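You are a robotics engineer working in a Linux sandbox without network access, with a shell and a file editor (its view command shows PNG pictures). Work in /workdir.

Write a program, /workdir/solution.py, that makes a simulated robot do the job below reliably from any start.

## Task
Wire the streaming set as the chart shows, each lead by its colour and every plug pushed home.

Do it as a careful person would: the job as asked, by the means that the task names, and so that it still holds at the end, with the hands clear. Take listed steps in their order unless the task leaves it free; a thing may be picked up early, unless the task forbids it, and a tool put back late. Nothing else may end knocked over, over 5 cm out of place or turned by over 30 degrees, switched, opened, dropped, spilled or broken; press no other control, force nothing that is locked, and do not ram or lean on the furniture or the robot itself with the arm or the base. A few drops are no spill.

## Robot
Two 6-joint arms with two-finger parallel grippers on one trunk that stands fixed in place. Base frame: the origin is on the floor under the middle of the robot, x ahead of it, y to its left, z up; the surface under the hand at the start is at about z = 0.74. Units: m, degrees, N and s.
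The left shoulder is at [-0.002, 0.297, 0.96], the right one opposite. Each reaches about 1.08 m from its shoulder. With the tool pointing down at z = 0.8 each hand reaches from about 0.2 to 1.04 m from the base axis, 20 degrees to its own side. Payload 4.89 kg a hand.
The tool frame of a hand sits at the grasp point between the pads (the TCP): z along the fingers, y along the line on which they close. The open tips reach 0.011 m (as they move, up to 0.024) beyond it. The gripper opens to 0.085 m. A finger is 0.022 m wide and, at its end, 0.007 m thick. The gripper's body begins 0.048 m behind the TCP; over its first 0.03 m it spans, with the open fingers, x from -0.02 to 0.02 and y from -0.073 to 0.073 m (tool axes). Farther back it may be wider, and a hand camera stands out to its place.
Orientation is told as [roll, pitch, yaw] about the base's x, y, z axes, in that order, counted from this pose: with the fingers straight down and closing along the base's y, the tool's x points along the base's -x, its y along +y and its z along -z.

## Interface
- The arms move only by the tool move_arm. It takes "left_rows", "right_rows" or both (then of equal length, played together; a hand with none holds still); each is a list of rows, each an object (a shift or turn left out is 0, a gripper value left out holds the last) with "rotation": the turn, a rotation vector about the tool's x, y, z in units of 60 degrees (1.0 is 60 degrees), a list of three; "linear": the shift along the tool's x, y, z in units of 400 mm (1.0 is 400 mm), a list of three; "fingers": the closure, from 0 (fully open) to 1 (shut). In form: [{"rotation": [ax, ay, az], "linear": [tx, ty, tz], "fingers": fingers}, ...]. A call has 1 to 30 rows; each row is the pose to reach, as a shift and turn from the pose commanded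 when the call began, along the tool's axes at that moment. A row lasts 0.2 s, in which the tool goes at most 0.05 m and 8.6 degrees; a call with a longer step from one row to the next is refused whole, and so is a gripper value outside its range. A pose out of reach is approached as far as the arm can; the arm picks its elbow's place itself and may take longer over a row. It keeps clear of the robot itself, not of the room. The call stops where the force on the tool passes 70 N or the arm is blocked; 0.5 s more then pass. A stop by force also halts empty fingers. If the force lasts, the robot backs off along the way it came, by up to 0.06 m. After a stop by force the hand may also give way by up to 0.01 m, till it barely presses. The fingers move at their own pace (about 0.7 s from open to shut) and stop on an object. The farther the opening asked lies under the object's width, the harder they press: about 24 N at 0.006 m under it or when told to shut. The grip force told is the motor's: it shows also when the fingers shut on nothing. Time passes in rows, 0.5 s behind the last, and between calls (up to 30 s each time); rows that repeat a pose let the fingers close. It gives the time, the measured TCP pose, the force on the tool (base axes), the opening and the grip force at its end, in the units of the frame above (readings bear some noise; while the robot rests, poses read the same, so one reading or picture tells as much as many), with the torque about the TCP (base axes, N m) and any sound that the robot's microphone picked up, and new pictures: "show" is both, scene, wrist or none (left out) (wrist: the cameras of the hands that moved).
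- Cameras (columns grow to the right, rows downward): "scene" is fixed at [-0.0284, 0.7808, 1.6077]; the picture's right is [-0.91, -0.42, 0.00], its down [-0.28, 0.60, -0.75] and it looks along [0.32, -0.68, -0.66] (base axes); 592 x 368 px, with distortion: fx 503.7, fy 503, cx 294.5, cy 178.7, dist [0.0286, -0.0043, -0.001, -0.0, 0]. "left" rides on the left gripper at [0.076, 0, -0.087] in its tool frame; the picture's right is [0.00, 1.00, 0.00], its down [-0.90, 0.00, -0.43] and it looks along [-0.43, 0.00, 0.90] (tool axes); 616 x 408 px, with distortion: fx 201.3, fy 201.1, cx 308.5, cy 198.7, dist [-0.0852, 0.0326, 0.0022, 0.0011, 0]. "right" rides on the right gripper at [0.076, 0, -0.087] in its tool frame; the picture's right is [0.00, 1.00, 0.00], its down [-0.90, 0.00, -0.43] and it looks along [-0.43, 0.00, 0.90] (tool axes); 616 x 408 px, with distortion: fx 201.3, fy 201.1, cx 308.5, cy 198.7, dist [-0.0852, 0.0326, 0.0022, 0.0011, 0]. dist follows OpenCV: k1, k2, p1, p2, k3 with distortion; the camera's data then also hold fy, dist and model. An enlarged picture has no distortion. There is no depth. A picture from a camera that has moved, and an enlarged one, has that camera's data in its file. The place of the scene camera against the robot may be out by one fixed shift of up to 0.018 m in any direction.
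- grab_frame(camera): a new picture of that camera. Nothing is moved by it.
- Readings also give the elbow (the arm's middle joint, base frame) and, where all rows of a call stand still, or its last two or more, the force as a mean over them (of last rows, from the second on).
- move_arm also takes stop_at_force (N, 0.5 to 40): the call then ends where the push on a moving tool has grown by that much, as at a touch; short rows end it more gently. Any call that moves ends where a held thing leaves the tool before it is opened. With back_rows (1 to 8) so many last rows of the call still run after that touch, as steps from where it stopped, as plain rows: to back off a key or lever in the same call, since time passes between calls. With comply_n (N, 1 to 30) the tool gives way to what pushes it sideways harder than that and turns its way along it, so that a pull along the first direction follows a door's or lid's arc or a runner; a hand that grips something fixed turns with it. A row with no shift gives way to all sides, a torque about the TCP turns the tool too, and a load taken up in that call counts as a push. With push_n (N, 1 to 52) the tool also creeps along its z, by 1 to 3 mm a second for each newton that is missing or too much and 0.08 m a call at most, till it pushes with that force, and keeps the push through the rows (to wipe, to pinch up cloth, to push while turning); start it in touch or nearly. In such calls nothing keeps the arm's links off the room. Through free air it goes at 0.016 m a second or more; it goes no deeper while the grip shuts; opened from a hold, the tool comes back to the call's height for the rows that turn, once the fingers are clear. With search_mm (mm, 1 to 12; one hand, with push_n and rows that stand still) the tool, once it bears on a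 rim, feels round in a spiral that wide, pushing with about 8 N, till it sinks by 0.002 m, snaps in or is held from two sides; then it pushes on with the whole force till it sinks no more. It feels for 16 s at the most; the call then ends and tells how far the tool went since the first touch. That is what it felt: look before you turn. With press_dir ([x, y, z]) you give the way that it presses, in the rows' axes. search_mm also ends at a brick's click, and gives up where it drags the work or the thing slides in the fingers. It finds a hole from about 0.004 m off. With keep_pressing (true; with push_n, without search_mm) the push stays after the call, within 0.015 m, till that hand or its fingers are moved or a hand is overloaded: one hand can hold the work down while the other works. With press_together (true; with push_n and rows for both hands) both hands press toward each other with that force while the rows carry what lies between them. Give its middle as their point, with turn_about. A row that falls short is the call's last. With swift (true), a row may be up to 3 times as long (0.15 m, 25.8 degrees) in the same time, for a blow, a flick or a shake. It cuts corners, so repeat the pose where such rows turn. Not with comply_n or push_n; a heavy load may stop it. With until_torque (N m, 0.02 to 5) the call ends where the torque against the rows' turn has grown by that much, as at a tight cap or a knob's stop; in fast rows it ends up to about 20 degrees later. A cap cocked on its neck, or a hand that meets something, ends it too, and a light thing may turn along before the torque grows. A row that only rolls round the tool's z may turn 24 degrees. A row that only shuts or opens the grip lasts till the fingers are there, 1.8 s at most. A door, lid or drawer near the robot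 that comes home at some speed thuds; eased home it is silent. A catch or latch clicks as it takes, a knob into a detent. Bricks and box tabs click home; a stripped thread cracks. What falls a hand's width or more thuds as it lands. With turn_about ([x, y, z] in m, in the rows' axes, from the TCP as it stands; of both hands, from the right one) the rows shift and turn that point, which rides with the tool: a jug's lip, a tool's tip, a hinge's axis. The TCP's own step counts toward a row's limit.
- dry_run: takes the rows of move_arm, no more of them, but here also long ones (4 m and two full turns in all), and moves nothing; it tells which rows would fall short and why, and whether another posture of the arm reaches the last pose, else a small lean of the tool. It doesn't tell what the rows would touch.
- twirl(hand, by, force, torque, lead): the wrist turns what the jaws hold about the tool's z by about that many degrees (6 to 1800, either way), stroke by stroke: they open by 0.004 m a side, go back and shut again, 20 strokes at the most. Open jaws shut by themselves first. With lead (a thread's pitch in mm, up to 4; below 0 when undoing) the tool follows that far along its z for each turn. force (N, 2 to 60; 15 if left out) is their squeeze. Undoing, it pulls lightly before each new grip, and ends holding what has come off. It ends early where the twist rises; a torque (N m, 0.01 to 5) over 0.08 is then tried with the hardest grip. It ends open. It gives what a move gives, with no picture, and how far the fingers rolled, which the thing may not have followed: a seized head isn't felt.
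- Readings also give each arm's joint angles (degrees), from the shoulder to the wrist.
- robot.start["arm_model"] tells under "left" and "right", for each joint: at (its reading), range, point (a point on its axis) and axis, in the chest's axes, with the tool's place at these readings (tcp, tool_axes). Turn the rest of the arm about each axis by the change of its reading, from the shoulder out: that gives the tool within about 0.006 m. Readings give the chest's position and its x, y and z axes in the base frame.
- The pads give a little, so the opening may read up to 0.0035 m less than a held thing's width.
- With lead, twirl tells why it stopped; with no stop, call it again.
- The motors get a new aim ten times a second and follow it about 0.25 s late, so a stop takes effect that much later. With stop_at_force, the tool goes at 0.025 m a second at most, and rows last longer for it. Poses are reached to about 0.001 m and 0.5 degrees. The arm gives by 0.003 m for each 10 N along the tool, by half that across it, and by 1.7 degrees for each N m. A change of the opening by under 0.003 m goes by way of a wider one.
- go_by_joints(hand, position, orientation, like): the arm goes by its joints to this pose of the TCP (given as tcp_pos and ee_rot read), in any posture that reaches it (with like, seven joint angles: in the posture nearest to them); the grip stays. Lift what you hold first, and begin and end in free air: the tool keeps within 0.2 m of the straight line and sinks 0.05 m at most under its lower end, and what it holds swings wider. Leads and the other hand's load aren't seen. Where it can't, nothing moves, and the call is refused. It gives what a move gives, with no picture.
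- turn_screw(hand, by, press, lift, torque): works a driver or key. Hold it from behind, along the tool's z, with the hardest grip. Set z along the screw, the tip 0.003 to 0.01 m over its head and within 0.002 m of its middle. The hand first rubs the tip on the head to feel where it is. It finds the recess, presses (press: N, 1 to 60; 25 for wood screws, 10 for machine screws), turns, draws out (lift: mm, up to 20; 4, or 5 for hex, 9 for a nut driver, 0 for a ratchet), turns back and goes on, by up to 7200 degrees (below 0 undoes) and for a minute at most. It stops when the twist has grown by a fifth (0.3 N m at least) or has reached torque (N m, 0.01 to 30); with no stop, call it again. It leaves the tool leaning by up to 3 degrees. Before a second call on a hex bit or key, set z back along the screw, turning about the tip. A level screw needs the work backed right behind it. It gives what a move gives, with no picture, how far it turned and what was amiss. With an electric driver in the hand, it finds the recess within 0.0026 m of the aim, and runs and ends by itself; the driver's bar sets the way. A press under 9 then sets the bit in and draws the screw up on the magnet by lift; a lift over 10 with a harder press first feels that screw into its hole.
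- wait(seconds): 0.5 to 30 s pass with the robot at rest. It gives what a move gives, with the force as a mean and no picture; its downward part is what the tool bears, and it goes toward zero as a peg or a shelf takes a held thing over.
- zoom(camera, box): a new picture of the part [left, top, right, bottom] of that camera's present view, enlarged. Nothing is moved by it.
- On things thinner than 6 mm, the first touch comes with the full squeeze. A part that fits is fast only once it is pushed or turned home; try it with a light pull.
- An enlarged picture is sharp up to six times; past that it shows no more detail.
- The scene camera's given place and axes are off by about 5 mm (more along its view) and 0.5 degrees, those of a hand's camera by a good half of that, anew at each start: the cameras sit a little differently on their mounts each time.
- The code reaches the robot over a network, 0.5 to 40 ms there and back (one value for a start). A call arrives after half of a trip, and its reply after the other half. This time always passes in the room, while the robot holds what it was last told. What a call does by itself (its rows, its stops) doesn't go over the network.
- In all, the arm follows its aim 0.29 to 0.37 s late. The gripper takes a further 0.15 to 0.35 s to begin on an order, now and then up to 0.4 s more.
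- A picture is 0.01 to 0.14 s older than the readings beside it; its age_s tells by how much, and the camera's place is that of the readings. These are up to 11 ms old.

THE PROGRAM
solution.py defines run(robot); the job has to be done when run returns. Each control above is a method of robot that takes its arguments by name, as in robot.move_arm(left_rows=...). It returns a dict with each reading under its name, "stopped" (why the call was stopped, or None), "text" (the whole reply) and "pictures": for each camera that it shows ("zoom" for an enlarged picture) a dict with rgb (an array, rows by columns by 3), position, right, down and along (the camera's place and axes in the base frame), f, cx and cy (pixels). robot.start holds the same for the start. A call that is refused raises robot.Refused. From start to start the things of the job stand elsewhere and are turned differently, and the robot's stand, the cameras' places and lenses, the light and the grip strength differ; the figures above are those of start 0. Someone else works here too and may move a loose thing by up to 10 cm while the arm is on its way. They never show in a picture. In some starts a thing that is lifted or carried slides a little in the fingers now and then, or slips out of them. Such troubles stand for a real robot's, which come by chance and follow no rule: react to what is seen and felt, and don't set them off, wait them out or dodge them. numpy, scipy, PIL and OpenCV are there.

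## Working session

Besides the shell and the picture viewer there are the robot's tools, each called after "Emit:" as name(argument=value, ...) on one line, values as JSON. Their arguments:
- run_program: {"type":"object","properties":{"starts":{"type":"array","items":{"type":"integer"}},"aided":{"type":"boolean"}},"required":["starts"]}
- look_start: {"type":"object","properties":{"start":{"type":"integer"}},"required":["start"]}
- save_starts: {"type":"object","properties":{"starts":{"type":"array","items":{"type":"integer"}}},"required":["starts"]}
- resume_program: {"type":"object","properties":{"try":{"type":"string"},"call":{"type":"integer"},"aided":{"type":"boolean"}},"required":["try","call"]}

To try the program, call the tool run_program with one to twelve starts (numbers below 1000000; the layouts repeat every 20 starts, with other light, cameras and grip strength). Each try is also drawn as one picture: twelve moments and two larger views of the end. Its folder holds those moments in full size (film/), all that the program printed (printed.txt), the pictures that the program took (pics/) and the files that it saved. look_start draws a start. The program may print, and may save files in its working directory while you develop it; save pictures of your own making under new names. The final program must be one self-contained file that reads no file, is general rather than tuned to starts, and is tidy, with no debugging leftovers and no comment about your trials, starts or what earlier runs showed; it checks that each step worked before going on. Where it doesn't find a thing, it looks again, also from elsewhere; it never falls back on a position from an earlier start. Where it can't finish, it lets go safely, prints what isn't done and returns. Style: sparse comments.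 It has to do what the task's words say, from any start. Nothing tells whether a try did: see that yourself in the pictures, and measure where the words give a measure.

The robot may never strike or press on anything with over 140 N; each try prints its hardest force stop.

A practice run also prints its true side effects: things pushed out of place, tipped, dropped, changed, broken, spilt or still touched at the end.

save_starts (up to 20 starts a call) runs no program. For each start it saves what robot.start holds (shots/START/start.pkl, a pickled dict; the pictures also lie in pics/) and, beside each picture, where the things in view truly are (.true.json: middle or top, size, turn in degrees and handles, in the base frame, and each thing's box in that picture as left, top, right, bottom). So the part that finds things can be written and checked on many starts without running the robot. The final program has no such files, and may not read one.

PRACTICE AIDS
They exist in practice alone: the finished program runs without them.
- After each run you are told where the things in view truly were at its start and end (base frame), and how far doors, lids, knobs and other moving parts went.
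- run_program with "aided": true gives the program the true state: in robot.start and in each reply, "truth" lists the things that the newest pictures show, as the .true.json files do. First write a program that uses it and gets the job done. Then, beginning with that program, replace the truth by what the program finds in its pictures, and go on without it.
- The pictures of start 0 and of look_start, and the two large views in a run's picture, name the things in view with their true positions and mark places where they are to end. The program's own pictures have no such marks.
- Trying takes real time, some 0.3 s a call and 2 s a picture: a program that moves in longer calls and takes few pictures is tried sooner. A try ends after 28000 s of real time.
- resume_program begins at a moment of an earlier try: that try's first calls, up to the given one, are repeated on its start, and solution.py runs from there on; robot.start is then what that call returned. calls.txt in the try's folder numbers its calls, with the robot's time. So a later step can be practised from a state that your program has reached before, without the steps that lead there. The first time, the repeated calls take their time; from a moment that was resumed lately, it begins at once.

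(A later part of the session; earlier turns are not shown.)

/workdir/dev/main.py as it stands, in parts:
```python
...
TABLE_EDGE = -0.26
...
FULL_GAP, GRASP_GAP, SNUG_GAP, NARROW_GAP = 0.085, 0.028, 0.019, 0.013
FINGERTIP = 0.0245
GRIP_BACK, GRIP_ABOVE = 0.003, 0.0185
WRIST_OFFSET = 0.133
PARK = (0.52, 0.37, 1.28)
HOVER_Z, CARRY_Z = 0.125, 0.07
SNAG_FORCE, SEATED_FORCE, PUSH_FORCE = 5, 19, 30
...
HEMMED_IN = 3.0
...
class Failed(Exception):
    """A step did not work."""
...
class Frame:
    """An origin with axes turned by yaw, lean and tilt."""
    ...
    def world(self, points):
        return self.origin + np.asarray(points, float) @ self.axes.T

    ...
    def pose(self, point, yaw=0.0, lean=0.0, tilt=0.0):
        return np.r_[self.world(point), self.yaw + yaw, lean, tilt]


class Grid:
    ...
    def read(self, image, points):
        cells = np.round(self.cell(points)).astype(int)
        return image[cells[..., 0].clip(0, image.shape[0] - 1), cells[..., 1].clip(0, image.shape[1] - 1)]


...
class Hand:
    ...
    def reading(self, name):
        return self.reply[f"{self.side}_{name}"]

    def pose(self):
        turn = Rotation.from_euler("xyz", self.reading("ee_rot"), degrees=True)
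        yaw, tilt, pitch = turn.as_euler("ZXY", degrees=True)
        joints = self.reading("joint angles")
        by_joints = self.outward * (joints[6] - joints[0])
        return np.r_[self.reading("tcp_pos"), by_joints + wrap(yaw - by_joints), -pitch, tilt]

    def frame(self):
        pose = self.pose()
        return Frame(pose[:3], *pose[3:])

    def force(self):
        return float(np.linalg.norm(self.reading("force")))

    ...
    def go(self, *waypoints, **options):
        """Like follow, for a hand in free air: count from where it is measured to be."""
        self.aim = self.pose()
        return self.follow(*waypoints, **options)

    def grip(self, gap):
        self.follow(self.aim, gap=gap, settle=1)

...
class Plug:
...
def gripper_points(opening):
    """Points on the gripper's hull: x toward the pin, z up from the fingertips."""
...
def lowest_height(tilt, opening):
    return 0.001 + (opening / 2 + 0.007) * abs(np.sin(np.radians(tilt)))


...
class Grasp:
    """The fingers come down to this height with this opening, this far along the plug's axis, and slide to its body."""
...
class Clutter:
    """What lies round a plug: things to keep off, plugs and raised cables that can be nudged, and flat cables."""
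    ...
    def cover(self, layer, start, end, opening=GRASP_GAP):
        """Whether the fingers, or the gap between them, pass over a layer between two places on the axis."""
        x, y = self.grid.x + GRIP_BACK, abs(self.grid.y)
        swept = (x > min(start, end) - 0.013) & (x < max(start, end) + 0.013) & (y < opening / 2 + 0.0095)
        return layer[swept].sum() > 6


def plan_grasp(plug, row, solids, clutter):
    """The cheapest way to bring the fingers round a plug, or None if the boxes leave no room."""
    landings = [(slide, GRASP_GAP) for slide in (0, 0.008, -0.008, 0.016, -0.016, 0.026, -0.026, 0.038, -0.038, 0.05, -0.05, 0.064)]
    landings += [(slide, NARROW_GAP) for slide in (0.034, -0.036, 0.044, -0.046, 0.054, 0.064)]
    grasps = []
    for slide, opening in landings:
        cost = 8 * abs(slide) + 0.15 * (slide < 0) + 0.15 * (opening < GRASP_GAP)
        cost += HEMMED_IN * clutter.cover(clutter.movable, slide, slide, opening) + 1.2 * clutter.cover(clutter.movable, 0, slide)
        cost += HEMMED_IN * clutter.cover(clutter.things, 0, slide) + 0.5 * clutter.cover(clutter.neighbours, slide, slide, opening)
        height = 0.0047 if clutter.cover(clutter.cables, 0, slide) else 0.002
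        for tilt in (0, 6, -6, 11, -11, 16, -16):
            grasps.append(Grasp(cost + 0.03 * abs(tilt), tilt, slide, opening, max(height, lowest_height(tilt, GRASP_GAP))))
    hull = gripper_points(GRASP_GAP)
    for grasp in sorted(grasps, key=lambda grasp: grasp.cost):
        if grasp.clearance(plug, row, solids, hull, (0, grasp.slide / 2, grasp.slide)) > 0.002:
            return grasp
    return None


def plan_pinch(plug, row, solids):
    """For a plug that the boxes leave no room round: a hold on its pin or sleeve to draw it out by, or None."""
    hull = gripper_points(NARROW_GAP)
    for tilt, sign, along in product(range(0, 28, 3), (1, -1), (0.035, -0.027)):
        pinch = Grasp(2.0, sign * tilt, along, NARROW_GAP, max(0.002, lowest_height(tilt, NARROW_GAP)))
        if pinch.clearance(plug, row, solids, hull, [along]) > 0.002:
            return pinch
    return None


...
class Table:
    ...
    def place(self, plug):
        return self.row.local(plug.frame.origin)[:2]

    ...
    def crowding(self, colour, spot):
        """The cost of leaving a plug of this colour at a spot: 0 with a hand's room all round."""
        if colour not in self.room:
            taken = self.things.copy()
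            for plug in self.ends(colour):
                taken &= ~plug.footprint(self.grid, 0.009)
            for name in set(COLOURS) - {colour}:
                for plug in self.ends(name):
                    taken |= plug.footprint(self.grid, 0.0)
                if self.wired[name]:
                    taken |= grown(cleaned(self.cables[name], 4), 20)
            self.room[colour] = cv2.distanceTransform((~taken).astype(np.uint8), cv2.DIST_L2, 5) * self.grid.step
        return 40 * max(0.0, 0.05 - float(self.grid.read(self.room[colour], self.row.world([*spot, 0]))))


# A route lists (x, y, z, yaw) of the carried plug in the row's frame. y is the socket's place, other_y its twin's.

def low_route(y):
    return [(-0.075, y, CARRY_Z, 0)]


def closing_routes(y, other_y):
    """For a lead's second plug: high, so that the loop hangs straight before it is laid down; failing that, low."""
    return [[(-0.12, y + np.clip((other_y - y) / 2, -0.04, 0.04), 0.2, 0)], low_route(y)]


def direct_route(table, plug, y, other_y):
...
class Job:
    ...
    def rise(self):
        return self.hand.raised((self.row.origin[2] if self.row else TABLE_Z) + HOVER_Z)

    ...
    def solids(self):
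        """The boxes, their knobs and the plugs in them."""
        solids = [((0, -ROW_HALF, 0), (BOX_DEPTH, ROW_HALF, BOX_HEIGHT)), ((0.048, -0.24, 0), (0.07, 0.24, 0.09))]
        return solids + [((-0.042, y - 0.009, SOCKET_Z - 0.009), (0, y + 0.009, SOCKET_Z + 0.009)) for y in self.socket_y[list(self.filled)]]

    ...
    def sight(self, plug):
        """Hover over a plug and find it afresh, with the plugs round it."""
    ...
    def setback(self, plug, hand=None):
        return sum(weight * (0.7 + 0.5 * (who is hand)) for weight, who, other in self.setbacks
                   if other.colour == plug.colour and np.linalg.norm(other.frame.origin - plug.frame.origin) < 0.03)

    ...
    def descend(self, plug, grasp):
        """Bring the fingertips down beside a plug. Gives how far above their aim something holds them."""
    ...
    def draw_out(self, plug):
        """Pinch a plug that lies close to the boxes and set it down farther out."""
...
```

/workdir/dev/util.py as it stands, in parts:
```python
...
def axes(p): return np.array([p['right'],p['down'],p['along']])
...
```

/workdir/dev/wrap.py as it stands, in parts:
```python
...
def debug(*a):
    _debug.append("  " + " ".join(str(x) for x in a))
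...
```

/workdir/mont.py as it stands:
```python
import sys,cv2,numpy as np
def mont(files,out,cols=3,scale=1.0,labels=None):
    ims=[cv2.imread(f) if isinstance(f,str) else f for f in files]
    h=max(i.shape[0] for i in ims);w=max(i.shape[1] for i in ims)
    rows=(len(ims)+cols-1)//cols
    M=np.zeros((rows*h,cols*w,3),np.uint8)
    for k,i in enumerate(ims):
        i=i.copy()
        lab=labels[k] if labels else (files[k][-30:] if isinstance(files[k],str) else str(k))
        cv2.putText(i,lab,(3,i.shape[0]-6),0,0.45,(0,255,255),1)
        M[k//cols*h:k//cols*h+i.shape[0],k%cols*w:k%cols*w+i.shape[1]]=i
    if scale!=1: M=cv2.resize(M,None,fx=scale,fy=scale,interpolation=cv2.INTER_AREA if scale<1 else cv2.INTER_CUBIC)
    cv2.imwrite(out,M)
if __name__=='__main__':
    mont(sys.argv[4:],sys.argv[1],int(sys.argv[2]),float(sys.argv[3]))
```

```bash
cd /workdir && sed -n 850,1262p dev/main.py; cat dev/wrap.py; cat zm.py; cat short.sh; cat brief.sh
```

```text
            for span in ((y - 0.46, y + 0.04), (y - 0.04, y + 0.46)):
                self.table.add(self.look_at_table(self.row.world(corners((-0.3, span[0], 0), (0.0, span[1], 0)))), span)

    def hover(self, plug, hand):
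        """The pose that puts the camera over a plug, or as nearly so as the arm likes."""
        poses = [np.r_[plug.frame.world([x, 0, 0])[:2], self.row.origin[2] + HOVER_Z, plug.frame.yaw, 0, 0] for x in (0.06, 0.04, 0.02)]
        return min(poses, key=hand.strain)

    def sight(self, plug):
        """Hover over a plug and find it afresh, with the plugs round it."""
        for _ in range(3):
            if not self.hand.go(self.rise(), self.hover(plug, self.hand), gap=GRASP_GAP, settle=2):
                raise Failed("no way to the plug")
            view = self.look_at_table(plug.frame.world(corners((-0.07, -0.09, 0), (0.09, 0.09, 0))))
            plugs = find_plugs(view, Grid(plug.frame, (-0.08, 0.1), (-0.11, 0.11), 0.0005))
            distances = {p: np.linalg.norm(p.frame.origin - plug.frame.origin) for p in plugs if p.colour == plug.colour}
            if not distances:
                raise Failed("the plug is no longer there")
            before, plug = plug, min(distances, key=distances.get)
            turn = wrap(plug.frame.yaw - before.frame.yaw)
            plug.frame = Frame(plug.frame.origin, before.frame.yaw + turn)
            debug("sighted", self.row.local(plug.frame.origin)[:2].round(3), round(plug.frame.yaw), round(plug.score, 2))
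            if distances[plug] > 0.05 or abs(turn) > 60:
                raise Failed("the plug has been moved")
            if distances[plug] < 0.02 and abs(turn) < 25:
                return plug, plugs
        raise Failed("the plug keeps moving")

    def inspect(self, socket):
        """How far the plug in a socket stands out from home; None if there is none."""
        y = self.socket_y[socket]
        for x, side, z in ((-0.025, 0, HOVER_Z), (-0.07, 0.03, 0.15), (-0.045, -0.04, 0.15)):
            self.hand.go(self.rise(), self.row.pose([x, y + side, z]), gap=GRASP_GAP + 2 * abs(side) / 3, settle=2)
            view = self.hand.look(self.row.world(corners((-0.09, y - 0.03, SOCKET_Z), (0.02, y + 0.03, SOCKET_Z))))
            short = measure_seated(view, self.row, y, self.chart[socket])
            debug("stands out", socket, short and round(short * 1000, 1))
            if short is not None or find_ring(view, self.row, y, 0.003) is not None:
                return short
        return 0.0 if socket in self.home else None

    # Choosing the next step

    def lead_order(self):
        """One side's leads, then the other's.

        A lead close to the boxes goes first, before wired plugs shut it in.
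        Otherwise the foremost lead goes last, as finished loops do not reach its plugs.
        """
        lane = {colour: self.table.lane(colour) for colour in COLOURS}
        side = {colour: SOCKET_Y[self.sockets(colour)].mean() > 0 for colour in COLOURS}
        hindmost, foremost = max(lane, key=lane.get), min(lane, key=lane.get)
        first_side = side[hindmost] if lane[hindmost] > NEAR_BOXES else not side[foremost]
        first = [colour for colour in COLOURS if side[colour] == first_side]
        first.sort(key=lambda colour: (lane[colour] <= NEAR_BOXES, np.ptp(SOCKET_Y[self.sockets(colour)])))
        return first + sorted(set(COLOURS) - set(first), key=lambda colour: -lane[colour])

    def route_poses(self, route):
        return [self.row.pose([x, y, z + GRIP_ABOVE], yaw) for x, y, z, yaw in route]

    def key_poses(self, hand, plug, socket, route):
        ready = self.row.pose([-0.05, self.socket_y[socket], SOCKET_Z + GRIP_ABOVE])
        return [self.hover(plug, hand), plug.frame.pose([0, 0, GRIP_ABOVE]), *self.route_poses(route), ready]

    def setback(self, plug, hand=None):
        return sum(weight * (0.7 + 0.5 * (who is hand)) for weight, who, other in self.setbacks
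                   if other.colour == plug.colour and np.linalg.norm(other.frame.origin - plug.frame.origin) < 0.03)

    def steps(self, plug, cost, source=None):
        """The ways to wire a plug, with either hand."""
        pair = self.sockets(plug.colour)
        for socket, twin in (pair, pair[::-1]):
            y, other_y = self.socket_y[[socket, twin]]
            closing = twin in self.filled and source is None
            if socket in self.filled and source is None:
                continue
            # A second plug turns the way that leaves its loop without a curl.
            middle = self.row.yaw + 60 * np.sign(y - other_y) * closing
            plug.frame = Frame(plug.frame.origin, middle + wrap(plug.frame.yaw - middle))
            ways = [(0.0, closing_routes(y, other_y))] if closing else [laying_route(self.table, plug, y, other_y)]
            if not closing and source is None:
                ways.append(direct_route(self.table, plug, y, other_y))
            for (extra, routes), hand in product(filter(None, ways), self.hands):
                strain = max(map(hand.strain, self.key_poses(hand, plug, socket, routes[0])))
                extra += 3 * strain + self.setback(plug, hand) + 0.2 * (hand is not self.hand)
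                debug("option", plug.colour, self.table.place(plug).round(2), socket, len(routes[0]), hand.side, round(cost, 2), round(extra, 2))
                yield Step(cost + extra, hand, plug, socket, routes, source)

    def loose_steps(self, colour, cost=0.0):
        steps = []
        for plug in self.table.ends(colour):
            clutter = Clutter(plug, self.table.plugs, self.table.wired, self.row)
            grasp = plan_grasp(plug, self.row, self.solids(), clutter) or plan_pinch(plug, self.row, self.solids())
            if grasp:
                steps += self.steps(plug, cost + min(grasp.cost, 2.0) + clutter.pinned)
        return steps

    def best(self, steps):
        """The cheapest step that its hand can reach."""
        for step in sorted(steps, key=lambda step: step.cost)[:8]:
            self.use(step.hand)
            if step.hand.can_reach(self.rise(), *self.key_poses(step.hand, step.plug, step.socket, step.routes[0])):
                return step
        return None

    def choose(self):
        """Finish a lead that is half wired, if need be by taking it out and laying it afresh; else begin the next."""
        for places in ([(-0.08, 0.0)], [(-0.12, 0.2), (-0.12, -0.2)]):
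            self.survey(places)
            self.order = self.order or self.lead_order()
            begun, waiting = ([colour for colour in self.order if self.table.wired[colour] == count] for count in (1, 0))
            if begun and self.misses[begun[0]] >= 3:
                break
            costs = {colour: 1.8 * rank + 6 * self.table.lies_under(colour, waiting) - 4 * (self.table.lane(colour) > NEAR_BOXES)
                     for rank, colour in enumerate(waiting)}
            debug("order", costs)
            step = self.best([step for colour in begun[:1] or waiting for step in self.loose_steps(colour, costs.get(colour, 0))])
            if step:
                return step
        if not begun:
            return None
        source, = self.filled.intersection(self.sockets(begun[0]))
        seated = Frame(self.row.world([-BODY[0], self.socket_y[source], SOCKET_Z]), self.row.yaw)
        return self.best(self.steps(Plug(begun[0], seated), 0.0, source))

    # Handling plugs

    def descend(self, plug, grasp):
        """Bring the fingertips down beside a plug. Gives how far above their aim something holds them."""
        hand = self.hand
        high, low, down = (grasp.pose(plug, grasp.slide, up) for up in (0.085, 0.025, 0))
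        if not hand.go(high, low, step=0.03, gap=grasp.opening, settle=2):
            raise Failed("no way to the plug")
        above = 0.0 if hand.go(down, step=0.005, stop_at_force=SNAG_FORCE) else max(0.0, hand.pose()[2] - down[2])
        if above > max(0.003, 0.011 - grasp.height):
            raise Failed("the fingers met something")
        return above

    def draw_out(self, plug):
        """Pinch a plug that lies close to the boxes and set it down farther out."""
        hand, pinch = self.hand, plan_pinch(plug, self.row, self.solids())
        debug("pinch", pinch and [round(float(v), 4) for v in vars(pinch).values()])
        if pinch is None:
            raise Failed("there is no room for the fingers", 3)
        self.descend(plug, pinch)
        hand.grip(0.0)
        debug("pinched", hand.reading("finger_gap"), round(hand.force(), 1))
        start, up, out = hand.pose(), np.array([0, 0, 0.006, 0, 0, 0]), np.r_[-0.04 * self.row.axes[:, 0], 0, 0, 0]
        hand.go(start + up, start + up + out, start + out + up / 6, step=0.01, stop_at_force=SNAG_FORCE)
        shift = (hand.pose() - start)[:3] * [1, 1, 0]
        hand.grip(NARROW_GAP)
        hand.go(self.rise(), step=0.02, stop_at_force=SNAG_FORCE)
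        return Plug(plug.colour, Frame(plug.frame.origin + shift, plug.frame.yaw))

    def pick(self, step):
        """Take a loose plug by its body and lift it. Gives where its middle should be in the grip."""
        hand, plug = self.hand, step.plug
        for first_look in (True, False):
            plug, plugs = self.sight(plug)
            clutter = Clutter(plug, plugs, self.table.wired, self.row)
            grasp = plan_grasp(plug, self.row, self.solids(), clutter)
            debug("grasp", grasp and [round(float(v), 4) for v in vars(grasp).values()], "pinned" * bool(clutter.pinned))
            if grasp or not first_look:
                break
            plug = self.draw_out(plug)
        if grasp is None or grasp.cost >= HEMMED_IN and self.setback(plug) < 2:
            raise Failed("there is no room for the fingers", 3)
        above = self.descend(plug, grasp)
        if grasp.slide:
            hand.grip(GRASP_GAP)
            beside = grasp.pose(plug, 0, above)
            if not hand.go(beside, step=0.005, stop_at_force=6) and np.linalg.norm((hand.pose() - beside)[:3]) > 0.004:
                raise Failed("the fingers met something")
        if above > 0.003:
            # The backs of the fingers rest on a neighbour; nearly shut, they pass it.
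            hand.grip(SNUG_GAP)
            hand.go(grasp.pose(plug), step=0.003, stop_at_force=SNAG_FORCE)
            debug("went on down", round(above * 1000, 1))
        hand.grip(0.0)
        held = hand.frame().local(plug.frame.origin) * [1, 0, 1] + [0, 0, 0.0007]
        debug("gripped", hand.reading("finger_gap"), (held * 1000).round(1), round(hand.force(), 1))
        if not hand.holds_plug():
            raise Failed("the fingers missed the plug")
        if clutter.cover(clutter.cables, 0, grasp.slide) and cable_in_fingers(self.look_at_held(held), plug.colour, hand.frame(), held):
            raise Failed("another lead is between the fingers", 2)
        self.carried = plug.colour
        back = -0.04 * clutter.pinned
        lifted = grasp.pose(plug, back, CARRY_Z - BODY[2])
        clear = lifted.copy()
        clear[:3] -= self.row.axes[:, 0] * max(0.0, self.row.local(lifted[:3])[0] + 0.075)
        if not self.travel([grasp.pose(plug, back, 0.01)] * bool(back) + [lifted, clear]):
            raise Failed("the lead is caught", 2)
        return held

    def look_at_held(self, held):
        return self.hand.look(self.hand.frame().world(held + corners((-0.046, -0.016, -0.008), (0.04, 0.016, 0.008))))

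    def travel(self, poses):
        """Carry a plug through the poses. Where its lead catches, come back the same way and give False."""
        hand, trail = self.hand, [self.hand.pose()]
        for pose in poses:
            if np.abs(pose - trail[-1]).max() < 1e-4:
                continue
            free = hand.go(pose, step=0.02, stop_at_force=SNAG_FORCE) and hand.force() < SNAG_FORCE + 2
            if not hand.holds_plug():
                raise Failed("the plug slipped out")
            if not free:
                debug("snag at", self.row.local(hand.pose()[:3]).round(3), round(hand.force(), 1))
                hand.go(*trail[::-1], step=0.02, stop_at_force=SNAG_FORCE)
                return False
            trail.append(pose)
        return True

    def pose_for(self, held, socket, depth, up=0.0):
        """The hand's pose that holds the plug level, with its pin's tip this deep in the socket."""
        offset = attitude(0, -held.lean) @ held.world([PIN_TIP, 0, 0])
        return self.row.pose([depth, self.socket_y[socket], SOCKET_Z + up] - offset, 0, -held.lean)

    def carry(self, step, expected):
        """Bring a plug before its socket and see how it sits in the fingers."""
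        hand = self.hand
        ready = self.pose_for(Frame(expected), step.socket, -0.022, 0.004)
        if not any(self.travel(self.route_poses(route) + [ready]) for route in step.routes):
            raise Failed("the lead is caught", 2)
        for pose in (ready, self.pose_for(Frame(expected), step.socket, -0.06, 0.03)):
            hand.go(pose, step=0.02, settle=2)
            held = measure_held(self.look_at_held(expected), step.plug.colour, hand.frame(), expected)
            if held and hand.holds_plug():
                return held
        raise Failed("the plug sits badly in the fingers")

    def advance(self, distance, **options):
        """Move along the sockets' axis from the last aim."""
        return self.hand.follow(self.hand.aim + np.r_[self.row.axes[:, 0] * distance, 0, 0, 0], **options)

    def insert(self, held, socket):
        hand = self.hand

        def depth():
            return self.row.local(hand.frame().world(held.world([PIN_TIP, 0, 0])))[0]

        hand.go(self.pose_for(held, socket, -0.014), self.pose_for(held, socket, -0.005), step=0.01, settle=2)
        self.filled.add(socket)
        hand.snapped = False
        entered = hand.go(self.pose_for(held, socket, 0.012), step=0.003, comply_n=3, stop_at_force=16)
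        debug("entered", entered, round(depth() * 1000, 1), round(hand.force(), 1))
        if not entered and depth() < 0.008:
            hand.go(self.pose_for(held, socket, -0.004), settle=2)
            hand.follow(hand.aim, settle=1, push_n=15, search_mm=8, press_dir=[-1, 0, 0])
            debug("searched", round(depth() * 1000, 1), round(hand.force(), 1))
            if depth() < 0.008:
                hand.go(self.pose_for(held, socket, -0.025), step=0.005)
                raise Failed("the pin did not enter")
        self.carried = None
        self.push(PIN_LENGTH - depth())

    def push(self, distance):
        """Push the held plug on until it has snapped in and bears on the socket, or can go no farther."""
        hand, length = self.hand, distance + 0.004
        for _ in range(8):
            room = -0.0105 - self.row.local(hand.pose()[:3])[0]
            if room < 0.0015 or hand.force() > (SEATED_FORCE if hand.snapped else PUSH_FORCE):
                break
            self.advance(min(length, room), step=0.004, settle=2, stop_at_force=PUSH_FORCE)
            debug("pushed", hand.snapped, round(hand.force(), 1))
            length = 0.002
        hand.follow(hand.pose(), settle=1)

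    def regrip(self, socket, short):
        """Take hold of a plug that is in a socket."""
        hand = self.hand
        point = np.array([-BODY[0] - short - GRIP_BACK - 0.002, self.socket_y[socket], SOCKET_Z + GRIP_ABOVE])
        hand.go(self.rise(), self.row.pose([*point[:2], HOVER_Z]), self.row.pose(point + [0, 0, 0.03]), gap=GRASP_GAP, settle=2)
        if not hand.go(self.row.pose(point), step=0.005, stop_at_force=SNAG_FORCE):
            raise Failed("the fingers met something")
        hand.grip(0.0)
        hand.snapped = False
        if not hand.holds_plug():
            raise Failed("the fingers missed the plug")

    def unplug(self, socket):
        self.regrip(socket, 0.0)
        self.home.discard(socket)
        if not self.advance(-PIN_LENGTH - 0.025, step=0.004, stop_at_force=40) or not self.hand.holds_plug():
            raise Failed("the plug does not come out")
        debug("unplugged", round(self.hand.force(), 1))
        self.filled.discard(socket)
        self.carried = self.chart[socket]
        return np.array([GRIP_BACK + 0.002, 0, -GRIP_ABOVE])

    def set_down(self):
        """Lay the carried plug on the freest spot nearby."""
        hand, colour, self.carried = self.hand, self.carried, None
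        if colour is None or not hand.holds_plug():
            return
        pose = hand.pose()
        here = self.row.local(pose[:3])
        if here[2] < FINGERTIP + 0.012:
            return
        spots = np.array(list(product(np.arange(-0.2, -0.07, 0.01), here[1] + np.arange(-0.08, 0.081, 0.01))))
        spot = min(spots, key=lambda s: self.table.crowding(colour, s) + 8 * np.linalg.norm(s - here[:2]))
        for z in (max(here[2], CARRY_Z + GRIP_ABOVE), FINGERTIP + 0.002):
            hand.go(np.r_[self.row.world([*spot, z]), pose[3], 0, 0], step=0.01, stop_at_force=SNAG_FORCE)
            spot = self.row.local(hand.pose()[:3])[:2]

    def let_go(self):
        """Open and rise; if a cable hangs on a finger, work it off."""
        hand = self.hand
        start = hand.pose()
        hand.grip(GRASP_GAP)
        for turn in (0, 40, -40, 90, -90):
            above = self.rise() + [0, 0, 0, turn, 0, 0]
            if hand.go(self.rise(), above, step=0.02, stop_at_force=SNAG_FORCE):
                return
            debug("hand caught", round(hand.force(), 1))
            hand.go(start + [0, 0, 0.025, 0, 0, 0], start + [0, 0, 0.025, turn, 0, 0], step=0.02, stop_at_force=SNAG_FORCE)

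    def seat(self, socket):
        """See that a plug is home in the socket; push it again if it is not."""
        for attempt in range(4):
            short = self.inspect(socket)
            if short is not None and short < HOME_TOLERANCE:
                self.home.add(socket)
                return
            self.home.discard(socket)
            if short is None:
                self.filled.discard(socket)
                raise Failed("it is not in its socket")
            if attempt < 3:
                try:
                    self.regrip(socket, short)
                    self.push(short)
                finally:
                    self.let_go()
        raise Failed("it does not go home")

    def attempt(self, colour, action, *arguments):
        """Do a part of the job. Gives the weight of its failure, 0 if it worked."""
        try:
            action(*arguments)
            return 0
        except self.troubles as reason:
            print(f"{colour} plug: {reason}")
            return getattr(reason, "weight", 1)

    def transfer(self, step):
        expected = self.pick(step) if step.source is None else self.unplug(step.source)
        self.insert(self.carry(step, expected), step.socket)

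    def wire(self, step):
        colour = step.plug.colour
        debug("next:", colour, self.table.place(step.plug).round(3), step.socket, step.hand.side, np.round(step.routes[0][:3][-1], 2), round(step.cost, 2), step.source)
        weight = self.attempt(colour, self.transfer, step)
        self.set_down()
        self.let_go()
        for socket in self.filled & {step.socket, step.source}:
            weight += self.attempt(colour, self.seat, socket)
        if weight:
            self.setbacks.append((weight, step.hand, step.plug))
        self.misses[colour] = self.misses[colour] + weight if weight and step.source is None and self.table.wired[colour] else 0
        if step.socket in self.home:
            print(f"{colour} plug is home in socket {step.socket + 1}")

    def check_all(self):
        """Look over all sockets once more, and see to any plug that is not plainly home."""
        doubtful = []
        for half in (range(4), range(4, 8)):
            ys = self.socket_y[half]
            self.hand.go(self.rise(), self.row.pose([-0.06, ys.mean(), 0.16]), gap=FULL_GAP, settle=2)
            view = self.hand.look(self.row.world(corners((-0.09, ys.min() - 0.02, SOCKET_Z), (0, ys.max() + 0.02, SOCKET_Z))))
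            shorts = [measure_seated(view, self.row, self.socket_y[k], self.chart[k]) for k in half]
            debug("final", [short and round(short * 1000, 1) for short in shorts])
            doubtful += [k for k, short in zip(half, shorts) if short is None or short > HOME_TOLERANCE or k not in self.home]
        for socket in doubtful:
            self.attempt(self.chart[socket], self.seat, socket)

    def run(self):
        for hand in self.hands:
            hand.park()
        for hand in self.hands:
            self.use(hand)
            if not (self.row and self.calibrate(self.row)):
                self.find_row()
        self.hands = [hand for hand in self.hands if hand.row]
        if not self.hands:
            raise Failed("the sockets were not found")
        for hand in self.hands[::-1]:
            if not self.chart:
                self.use(hand)
                self.find_chart()
        if not self.chart:
            raise Failed("the chart could not be read")
        for _ in range(26):
            if len(self.filled) == len(self.chart):
                self.check_all()
                if len(self.filled) == len(self.chart):
                    return
            step = self.choose()
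            if step is None:
                raise Failed("no loose plug was found within reach")
            self.wire(step)


def run(robot):
    job = Job(robot)
    try:
        job.run()
    except job.troubles as reason:
        print("stopped:", reason)
        job.set_down()
        job.let_go()
    job.hand.park()
    missing = [str(k + 1) for k in range(len(SOCKET_Y)) if k not in job.home]
    print(f"not done: no plug is home in socket {', '.join(missing)} from the left" if missing else "all plugs are home")


_run = run
_debug = []
_print = print
def debug(*a):
    _debug.append("  " + " ".join(str(x) for x in a))
def print(*a):
    _debug.append(" ".join(str(x) for x in a))
    if not _debug[-1].startswith("chart") and "is home in socket" not in _debug[-1] or "not done" in _debug[-1]:
        _print(*a)
def run(robot):
    import pickle, traceback
    np.set_printoptions(suppress=True, linewidth=200, legacy="1.25")
    log = []
    class Rec:
        Refused = robot.Refused
        start = robot.start
        def __getattr__(self, name):
            def call(**kw):
                r = getattr(robot, name)(**kw)
                s = dict(r); s['pictures'] = {k: {a: b for a, b in v.items() if a != 'rgb'} for k, v in r.get('pictures', {}).items()}
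                log.append((name, kw, s))
                if name == 'zoom':
                    _debug.append("   [zoom %d call %d t=%s]" % (sum(n == 'zoom' for n, _, _ in log), len(log), r.get('time_s')))
                elif name == 'dry_run':
                    if 'fall short' in r['text']: _debug.append("   [dry %s]" % r['text'][:300])
                elif r.get('stopped') or 'heard' in r['text'] and 'snap' not in r['text'] or 'out of reach' in r['text']:
                    _debug.append("   [call %d t=%s stopped=%s %s]" % (len(log), r.get('time_s'), r.get('stopped'), [l for l in r['text'].splitlines() if 'heard' in l or 'reach' in l]))
                return r
            return call
    try:
        _run(Rec())
    except Exception:
        print(traceback.format_exc())
    pickle.dump((robot.start, log), open('log.pkl', 'wb'))
    open('debug.txt', 'w').write("\n".join(_debug) + "\n")
import sys,glob
from mont import mont
d=sys.argv[1]
if not d.startswith('runs'): d='runs/'+d
z=sorted(glob.glob(d+'/pics/*_zoom.png'),key=lambda f:int(f.split('/')[-1].split('_')[0]))
idx=[int(a) for a in sys.argv[2:]]
mont([z[i-1] for i in idx],'v/a.png',3 if len(idx)>4 else 2,0.8 if len(idx)>4 else 1,labels=[str(i) for i in idx])
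#!/bin/bash
# compact: drop routine items
./brief.sh $1 | sed -E -e 's/ sighted [^;]*;//g' -e 's/ grasp \[0.0, 0.0, 0.0, 0.028, 0.002\] ;//g' -e 's/ gripped 0.01(59|6|61|62) [^;]*;//g' -e 's/ cost [0-9.]* strays 0//g' -e 's/[a-z]* plug is home in socket [0-9];//' -e 's/ order \{[^}]*\};//g' -e 's/ fit \[[^]]*\] \[[^]]*\];//g' -e 's/ \[call [0-9]* t=[0-9.]* row [0-9]* \((right|left) hand\): (it sank[^;]*;[^;]*|touch);//g' -e 's/entered True [0-9.]* //g' -e 's/pushed True/T/g' -e 's/pushed False/F/g' -e 's/stands out [0-9]/out/g' -e 's/ None;/;/' -e 's/next: //'
#!/bin/bash
grep -v "  seen\|  option\|chart\|row match\|calibrated" runs/$1/debug.txt | sed -e 's/ call [0-9]* t=None//' -e 's/stopped=stopped in//' -e 's/the force on the tool changed by as much as was asked.*/touch/' -e 's/(the readings.*//' -e 's/  */ /g' | awk '/^ *\[zoom/{gsub(/[^0-9]/,"");printf "{%s}",$0;next} /next:/{printf "\n"} {printf "%s;",substr($0,1,130)} END{print ""}'
```

```bash
cd /workdir && ./brief.sh 016_start59 | head -8; python3 zm.py 016_start59 14 15 16 17 20 23
```

```text
{1}{2}{3}{4}{5}{6}{7}{8}{9}{10}{11}{12}{13}{14}{15} order {'red': -4.0, 'green': 1.8, 'blue': 3.6, 'yellow': 5.4};
 next: red [-0.028 0.164] 0 left [-0.08 0.23 0.07 0. ] -1.12 None;{16} sighted [-0.029 0.164] 91 1.24; grasp None ; pinch [2.0, -18.0, 0.035, 0.013, 0.0052]; pinched 0.0063 0.8;{17} sighted [-0.072 0.163] 91 1.3; grasp [0.0, 0.0, 0.0, 0.028, 0.002] ; gripped 0.0222 [ 2.8 0. -19.7] 1.1;red plug: the fingers missed the plug;{18}{19} order {'red': -4.0, 'green': 1.8, 'blue': 3.6, 'yellow': 5.4};
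 next: red [-0.067 0.164] 0 left [-0.08 0.23 0.07 0. ] -2.31 None;{20} sighted [-0.068 0.163] 91 1.3; grasp [0.0, 0.0, 0.0, 0.028, 0.002] ; gripped 0.0219 [ 2.2 0. -18.1] 1.0;red plug: the fingers missed the plug;{21}{22} order {'red': -4.0, 'green': 1.8, 'blue': 3.6, 'yellow': 5.4};
 next: red [-0.065 0.165] 0 left [-0.08 0.23 0.07 0. ] -1.07 None;{23} sighted [-0.065 0.164] 91 1.27; grasp [0.0, 0.0, 0.0, 0.028, 0.002] ; gripped 0.0219 [ 1.8 0. -18.4] 0.7;red plug: the fingers missed the plug;{24}{25} order {'red': -4.0, 'green': 1.8, 'blue': 3.6, 'yellow': 5.4};
 next: red [-0.028 -0.235] 0 left [-0.14 0.05 0.46 60. ] -1.0 None;{26} sighted [-0.027 -0.234] -90 1.27; grasp None ; pinch [2.0, 21.0, 0.035, 0.013, 0.0058]; pinched 0.0063 1.1;{27} sighted [-0.066 -0.233] -90 1.3; grasp [0.0, 0.0, 0.0, 0.028, 0.002] ; gripped 0.0161 [ 2.6 0. -18.2] 1.1;{28} fit [-1.2 0. 0.5] [ 1.5 -1.2] cost 0.9 strays 0; entered True 10.8 6.5; pushed True 24.3;{29} stands out 0 -0.1;red plug is home in socket 1;{30}{31} order {'green': 0.0, 'blue': 1.8, 'yellow': 3.6};
 next: red [-0.191 -0.022] 3 left [-0.12 0.06 0.2 0. ] 0.0 None;{32} sighted [-0.19 -0.022] -63 1.26; grasp [0.0, 0.0, 0.0, 0.028, 0.0047] ; gripped 0.016 [ 3.4 0. -21.4] 0.8;{33}{34} fit [-1.1 0.5 0.7] [-0.7 0.3] cost 0.9 strays 0; entered True 10.7 5.2; pushed True 22.6;{35} stands out 3 -0.1;red plug is home in socket 4;{36}{37} order {'green': 0.0, 'blue': 1.8, 'yellow': 3.6};
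 next: green [-0.229 0.223] 1 right [-0.08 0.15 0.07 0. ] 0.32 None;{38} sighted [-0.228 0.223] 91 1.3; grasp [0.0, 0.0, 0.0, 0.028, 0.002] ; gripped 0.0161 [ 4.6 0. -18. ] 0.9;{39} fit [ 1.3 -1.4 -1.8] [ 2.7 -0.7] cost 1.9 strays 0; entered True 11.0 3.4; pushed True 15.1; pushed True 19.7;{40} stands out 1 -0.3;green plug is home in socket 2;{41}{42} order {'blue': 0.0, 'yellow': 1.8};
 next: green [-0.222 -0.151] 2 right [-0.12 0.11 0.2 0. ] 0.0 None;{43} sighted [-0.222 -0.151] -103 1.33; grasp [0.0, 0.0, 0.0, 0.028, 0.002] ; gripped 0.0159 [ 2.7 0. -17.9] 0.5;{44} fit [-0.6 -1.2 -1.5] [0.8 0.3] cost 1.8 strays 0; entered True 11.0 2.9; pushed True 13.6; pushed True 20.7;{45} stands out 2 -0.5;green plug is home in socket 3;{46}{47} order {'blue': 0.0, 'yellow': 1.8};
```

View /workdir/v/a.png

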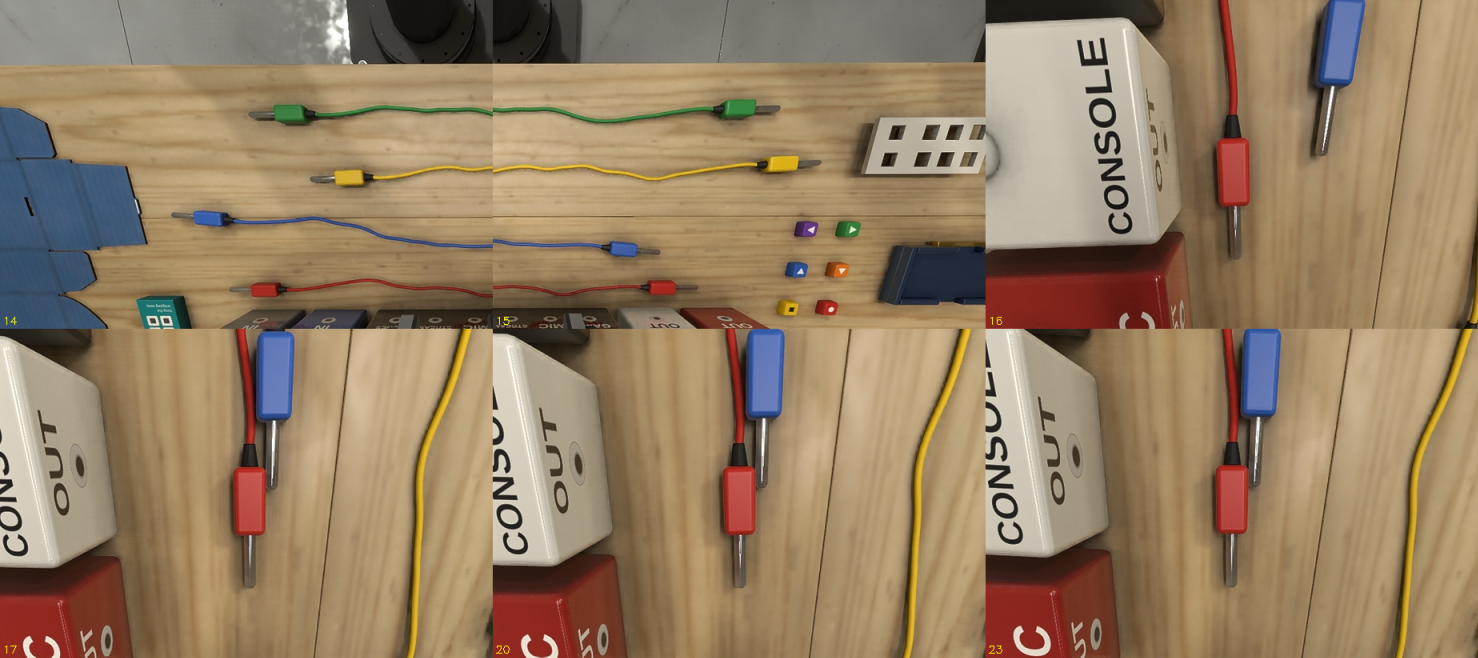

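```bash
cd /workdir && cp dev/main.py dev/main_v3.py && python3 - <<'E'
s=open('dev/main.py').read()
def rep(a,b):
    global s
    assert s.count(a)==1,(s.count(a),a)
    s=s.replace(a,b)
rep('''def plan_pinch(plug, row, solids):
    """For a plug that the boxes leave no room round: a hold on its pin or sleeve to draw it out by, or None."""
    hull = gripper_points(NARROW_GAP)
    for tilt, sign, along in product(range(0, 28, 3), (1, -1), (0.035, -0.027)):
        pinch = Grasp(2.0, sign * tilt, along, NARROW_GAP, max(0.002, lowest_height(tilt, NARROW_GAP)))
''','''def plan_pinch(plug, row, solids, clutter):
    """For a plug with no room round its body: a hold on its pin or sleeve to draw it out by, or None."""
    hull = gripper_points(NARROW_GAP)
    places = [along for along in (0.035, -0.027) if not clutter.cover(clutter.movable | clutter.things, along, along, NARROW_GAP)]
    for tilt, sign, along in product(range(0, 28, 3), (1, -1), places):
        pinch = Grasp(2.0, sign * tilt, along, NARROW_GAP, max(OVER_CABLE, lowest_height(tilt, NARROW_GAP)))
''')
rep("height = 0.0047 if clutter","height = OVER_CABLE if clutter")
rep("GRIP_BACK, GRIP_ABOVE = 0.003, 0.0185\n","GRIP_BACK, GRIP_ABOVE = 0.003, 0.0185\nOVER_CABLE = 0.0047\n")
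rep("or plan_pinch(plug, self.row, self.solids())\n            if grasp:","or plan_pinch(plug, self.row, self.solids(), clutter)\n            if grasp:")
rep('''        return 40 * max(0.0, 0.05 - float(self.grid.read(self.room[colour], self.row.world([*spot, 0]))))
''','''        return 40 * max(0.0, 0.05 - float(self.grid.read(self.room[colour], self.row.world([*spot, 0]))))

    def way_out(self, plug):
        """A short shift, the way of its pin or away from the boxes, that leaves a plug with more room."""
        here, ahead = self.place(plug), (plug.frame.axes[:, 0] @ self.row.axes)[:2]

        def cost(shift):
            x = here[0] + shift[0]
            amiss = max(0.0, x + 0.06) + max(0.0, shift[0]) + max(0.0, min(TABLE_EDGE + 0.05, here[0]) - x)
            return 100 * amiss + 2 * np.linalg.norm(shift) + sum(self.crowding(plug.colour, here + shift + a * ahead) for a in (-0.01, 0.02))

        shifts = [along * ahead - [out, 0] for along, out in product((0, 0.025, 0.05), (0, 0.015, 0.03, 0.045)) if along + out > 0.02]
        return min(shifts, key=cost)
''')
a=s.index("    def draw_out(self, plug):"); b=s.index("        above = self.descend(plug, grasp)\n        if grasp.slide:")
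s=s[:a]+'''    def draw_out(self, plug, pinch):
        """Pinch a plug that is shut in and set it down where it has more room."""
        hand = self.hand
        debug("pinch", [round(float(v), 4) for v in vars(pinch).values()], self.table.way_out(plug).round(3))
        self.descend(plug, pinch)
        hand.grip(0.0)
        debug("pinched", hand.reading("finger_gap"), round(hand.force(), 1))
        start, up = hand.pose(), np.array([0, 0, 0.006, 0, 0, 0])
        out = np.r_[self.row.axes[:, :2] @ self.table.way_out(plug), 0, 0, 0]
        hand.go(start + up, start + up + out, step=0.01, stop_at_force=SNAG_FORCE)
        hand.go(np.r_[hand.pose()[:2], start[2] + 0.001, start[3:]], step=0.005, stop_at_force=SNAG_FORCE)
        shift = (hand.pose() - start)[:3] * [1, 1, 0]
        hand.grip(NARROW_GAP)
        hand.go(self.rise(), step=0.02, stop_at_force=SNAG_FORCE)
        return Plug(plug.colour, Frame(plug.frame.origin + shift, plug.frame.yaw))

    def size_up(self, plug):
        """A plug as it lies now, what is round it and the best grasp."""
        plug, near = self.sight(plug)
        near += [other for other in self.table.plugs if other.colour not in {p.colour for p in near}]
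        clutter = Clutter(plug, near, self.table.wired, self.row)
        grasp = plan_grasp(plug, self.row, self.solids(), clutter)
        debug("grasp", grasp and [round(float(v), 4) for v in vars(grasp).values()], "pinned" * bool(clutter.pinned))
        return plug, clutter, grasp

    def pick(self, step):
        """Take a loose plug by its body and lift it. Gives where its middle should be in the grip."""
        hand = self.hand
        plug, clutter, grasp = self.size_up(step.plug)
        if grasp is None or grasp.cost >= HEMMED_IN or self.setback(plug):
            pinch = plan_pinch(plug, self.row, self.solids(), clutter)
            if pinch:
                step.plug = self.draw_out(plug, pinch)
                plug, clutter, grasp = self.size_up(step.plug)
        if grasp is None or grasp.cost >= HEMMED_IN and self.setback(plug) < 2:
            raise Failed("there is no room for the fingers", 3)
'''+s[b:]
open('dev/main.py','w').write(s)
E
cat dev/main.py dev/wrap.py > solution.py && python3 -c "import ast;ast.parse(open('solution.py').read())"; for r in 54 49 57; do ./short.sh 016_start$r; done
```

```text
{1}{2}{3}{4}{5}{6}{7}{8}{9}{10}{11}{12}{13}{14}{15}
 blue [-0.038 -0.142] 6 left [-0.08 -0.15 0.07 0. ] 0.48;{16} grasp [0.48, 16.0, 0.0, 0.028, 0.0068] ; gripped 0.0176 [ 2.5 0. -24. ] 0.5;{17} 2.7; T 13.0; T 17.8; T 21.3;{18} out -0.6;{19}{20}
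 blue [-0.101 0.172] 5 left [-0.12 -0.11 0.2 0. ] 1.41;{21} grasp [1.408, 0.0, 0.026, 0.028, 0.0047] ;{22}{23} 4.8; T 13.5; T 18.4; T 24.4;{24} out -0.7;{25}{26}
 yellow [-0.167 -0.248] 7 left [-0.08 -0.23 0.07 0. ] 0.3;{27} grasp [0.304, 0.0, 0.038, 0.028, 0.002] ; gripped 0.0158 [ 3.2 0. -17.1] 0.5;{28} 4.4; T 11.8; T 19.9;{29} out -0.5;{30}{31}
 yellow [-0.173 0.079] 4 left [-0.12 -0.06 0.2 0. ] 0.0;{32}{33} 3.5; T 16.8; T 24.7;{34} out -0.1;{35}{36}
 red [-0.139 0.176] 3 left [ -0.14 0.2 0.46 -60. ] 1.0;{37} gripped 0.0158 [ 3.6 0. -16.2] 1.4;{38} 5.9; T 18.9; T 26.4;{39} out -0.2;{40}{41}
 red [-0.203 0.223] 0 left [-0.12 0.19 0.2 0. ] 0.0;{42}{43} 3.9; T 16.3; T 23.4;{44} out -0.3;{45}{46}
 green [-0.238 0.124] 1 left [-0.08 0.15 0.07 0. ] 0.92;{47}{48} 4.2; T 16.4; T 21.0;{49} out -0.3;{50}{51}
 green [-0.24 -0.146] 2 left [-0.12 0.11 0.2 0. ] 0.0;{52}{53} 3.5; T 16.7; T 21.6;{54} out -0.3;{55} final [0.0, -0.1, -0.5, -0.3];{56} final [0.2, -0.1, -0.2, -0.5];all plugs are home;
{1}{2}{3}{4}{5}{6}{7}{8}{9}{10}{11}{12}{13}{14}{15}
 blue [-0.083 -0.166] 6 left [-0.08 -0.15 0.07 0. ] 0.5;{16}{17} 5.6; T 13.3; T 19.0; T 21.5;{18} out -0.5;{19}{20}
 blue [-0.072 0.167] 5 left [-0.12 -0.11 0.2 0. ] 0.0;{21}{22} 3.5; T 11.5; T 18.2; T 24.1;{23} out -0.4;{24}{25}
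 yellow [-0.15 0.273] 4 right [-0.07 -0.16 0.46 80. ] 1.64;{26}{27} 5.5; T 20.4;{28} out 0.2;{29}{30}
 yellow [-0.107 -0.214] 7 left [-0.12 -0.19 0.2 0. ] 0.2;{31}{32} 4.5; T 17.8; T 22.3;{33} out -0.4;{34}{35}
 red [-0.134 -0.291] 0 left [-0.14 0.05 0.46 60. ] 1.1;{36}{37} 7.5; T 20.1;{38} out 0.5;{39}{40}
 red [-0.18 0.02] 3 left [-0.12 0.06 0.2 0. ] 0.0;{41}{42} 8.7; T 21.5;{43} out 0.6;{44}{45}
 green [-0.238 0.222] 1 right [-0.08 0.15 0.07 0. ] 0.76;{46}{47} 4.7; T 20.2;{48} out -0.2;{49}{50}
 green [-0.233 -0.147] 2 left [-0.12 0.11 0.2 0. ] 1.52;{51}{52} 3.5; T 15.8; T 19.7;{53} out -0.3;{54} final [0.0, -0.3, -0.3, 0.3];{55} final [-0.1, -0.3, -0.3, -0.3];all plugs are home;
{1}{2}{3}{4}{5}{6}{7}{8}{9}{10}{11}{12}{13}{14}{15}
 red [-0.04 0.224] 0 left [-0.08 0.23 0.07 0. ] -3.24;{16} grasp [0.48, -16.0, 0.0, 0.028, 0.0068] ; gripped 0.0173 [ 4.2 0. -23.1] 2.7;{17} entered False 1.6 2.0; searched 19.0 0.6; T 14.8; T 21.9;{18} out -0.3;{19}{20}
 red [-0.057 -0.099] 3 left [-0.12 0.06 0.2 0. ] 0.18;{21} grasp [0.18, 6.0, 0.0, 0.028, 0.0047] ;{22}{23} 6.6; T 23.8;{24} out 0.3;{25}{26}
 green [-0.239 -0.214] 2 left [-0.12 0.07 0.16 0. ] 0.54;{27}{28} 2.8; T 13.8; T 20.5;{29} out -0.2;{30}{31}
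 green [-0.21 0.242] 1 right [-0.12 0.11 0.2 0. ] 0.2;{32}{33} 3.8; T 16.2; T 24.6;{34} out -0.5;{35}{36}
 blue [-0.078 0.1 ] 5 right [-0.12 -0.07 0.16 0. ] 0.53;{37} grasp [0.18, -6.0, 0.0, 0.028, 0.0032] ;{38} 5.6; T 17.9; T 22.6;{39} out 0.0;{40}{41}
 blue [-0.078 -0.172] 6 right [-0.12 -0.11 0.2 0. ] 0.3;{42} grasp [0.304, 0.0, 0.038, 0.028, 0.002] ;{43} 4.4; T 18.8; T 25.8;{44} out 0.1;{45}{46}
 yellow [-0.114 -0.189] 4 left [-0.13 -0.17 0.46 60. ] 1.32;{47}{48} 11.9; T 32.9;{49} out 0.5;{50}{51}
 yellow [-0.167 -0.21 ] 7 left [-0.12 -0.19 0.2 0. ] 0.0;{52}{53} 6.1; T 17.9; T 24.6;{54} out 0.1;{55} final [0.0, 0.0, 0.0, 0.1];{56} final [0.6, 0.2, 0.2, 0.6];all plugs are home;
```

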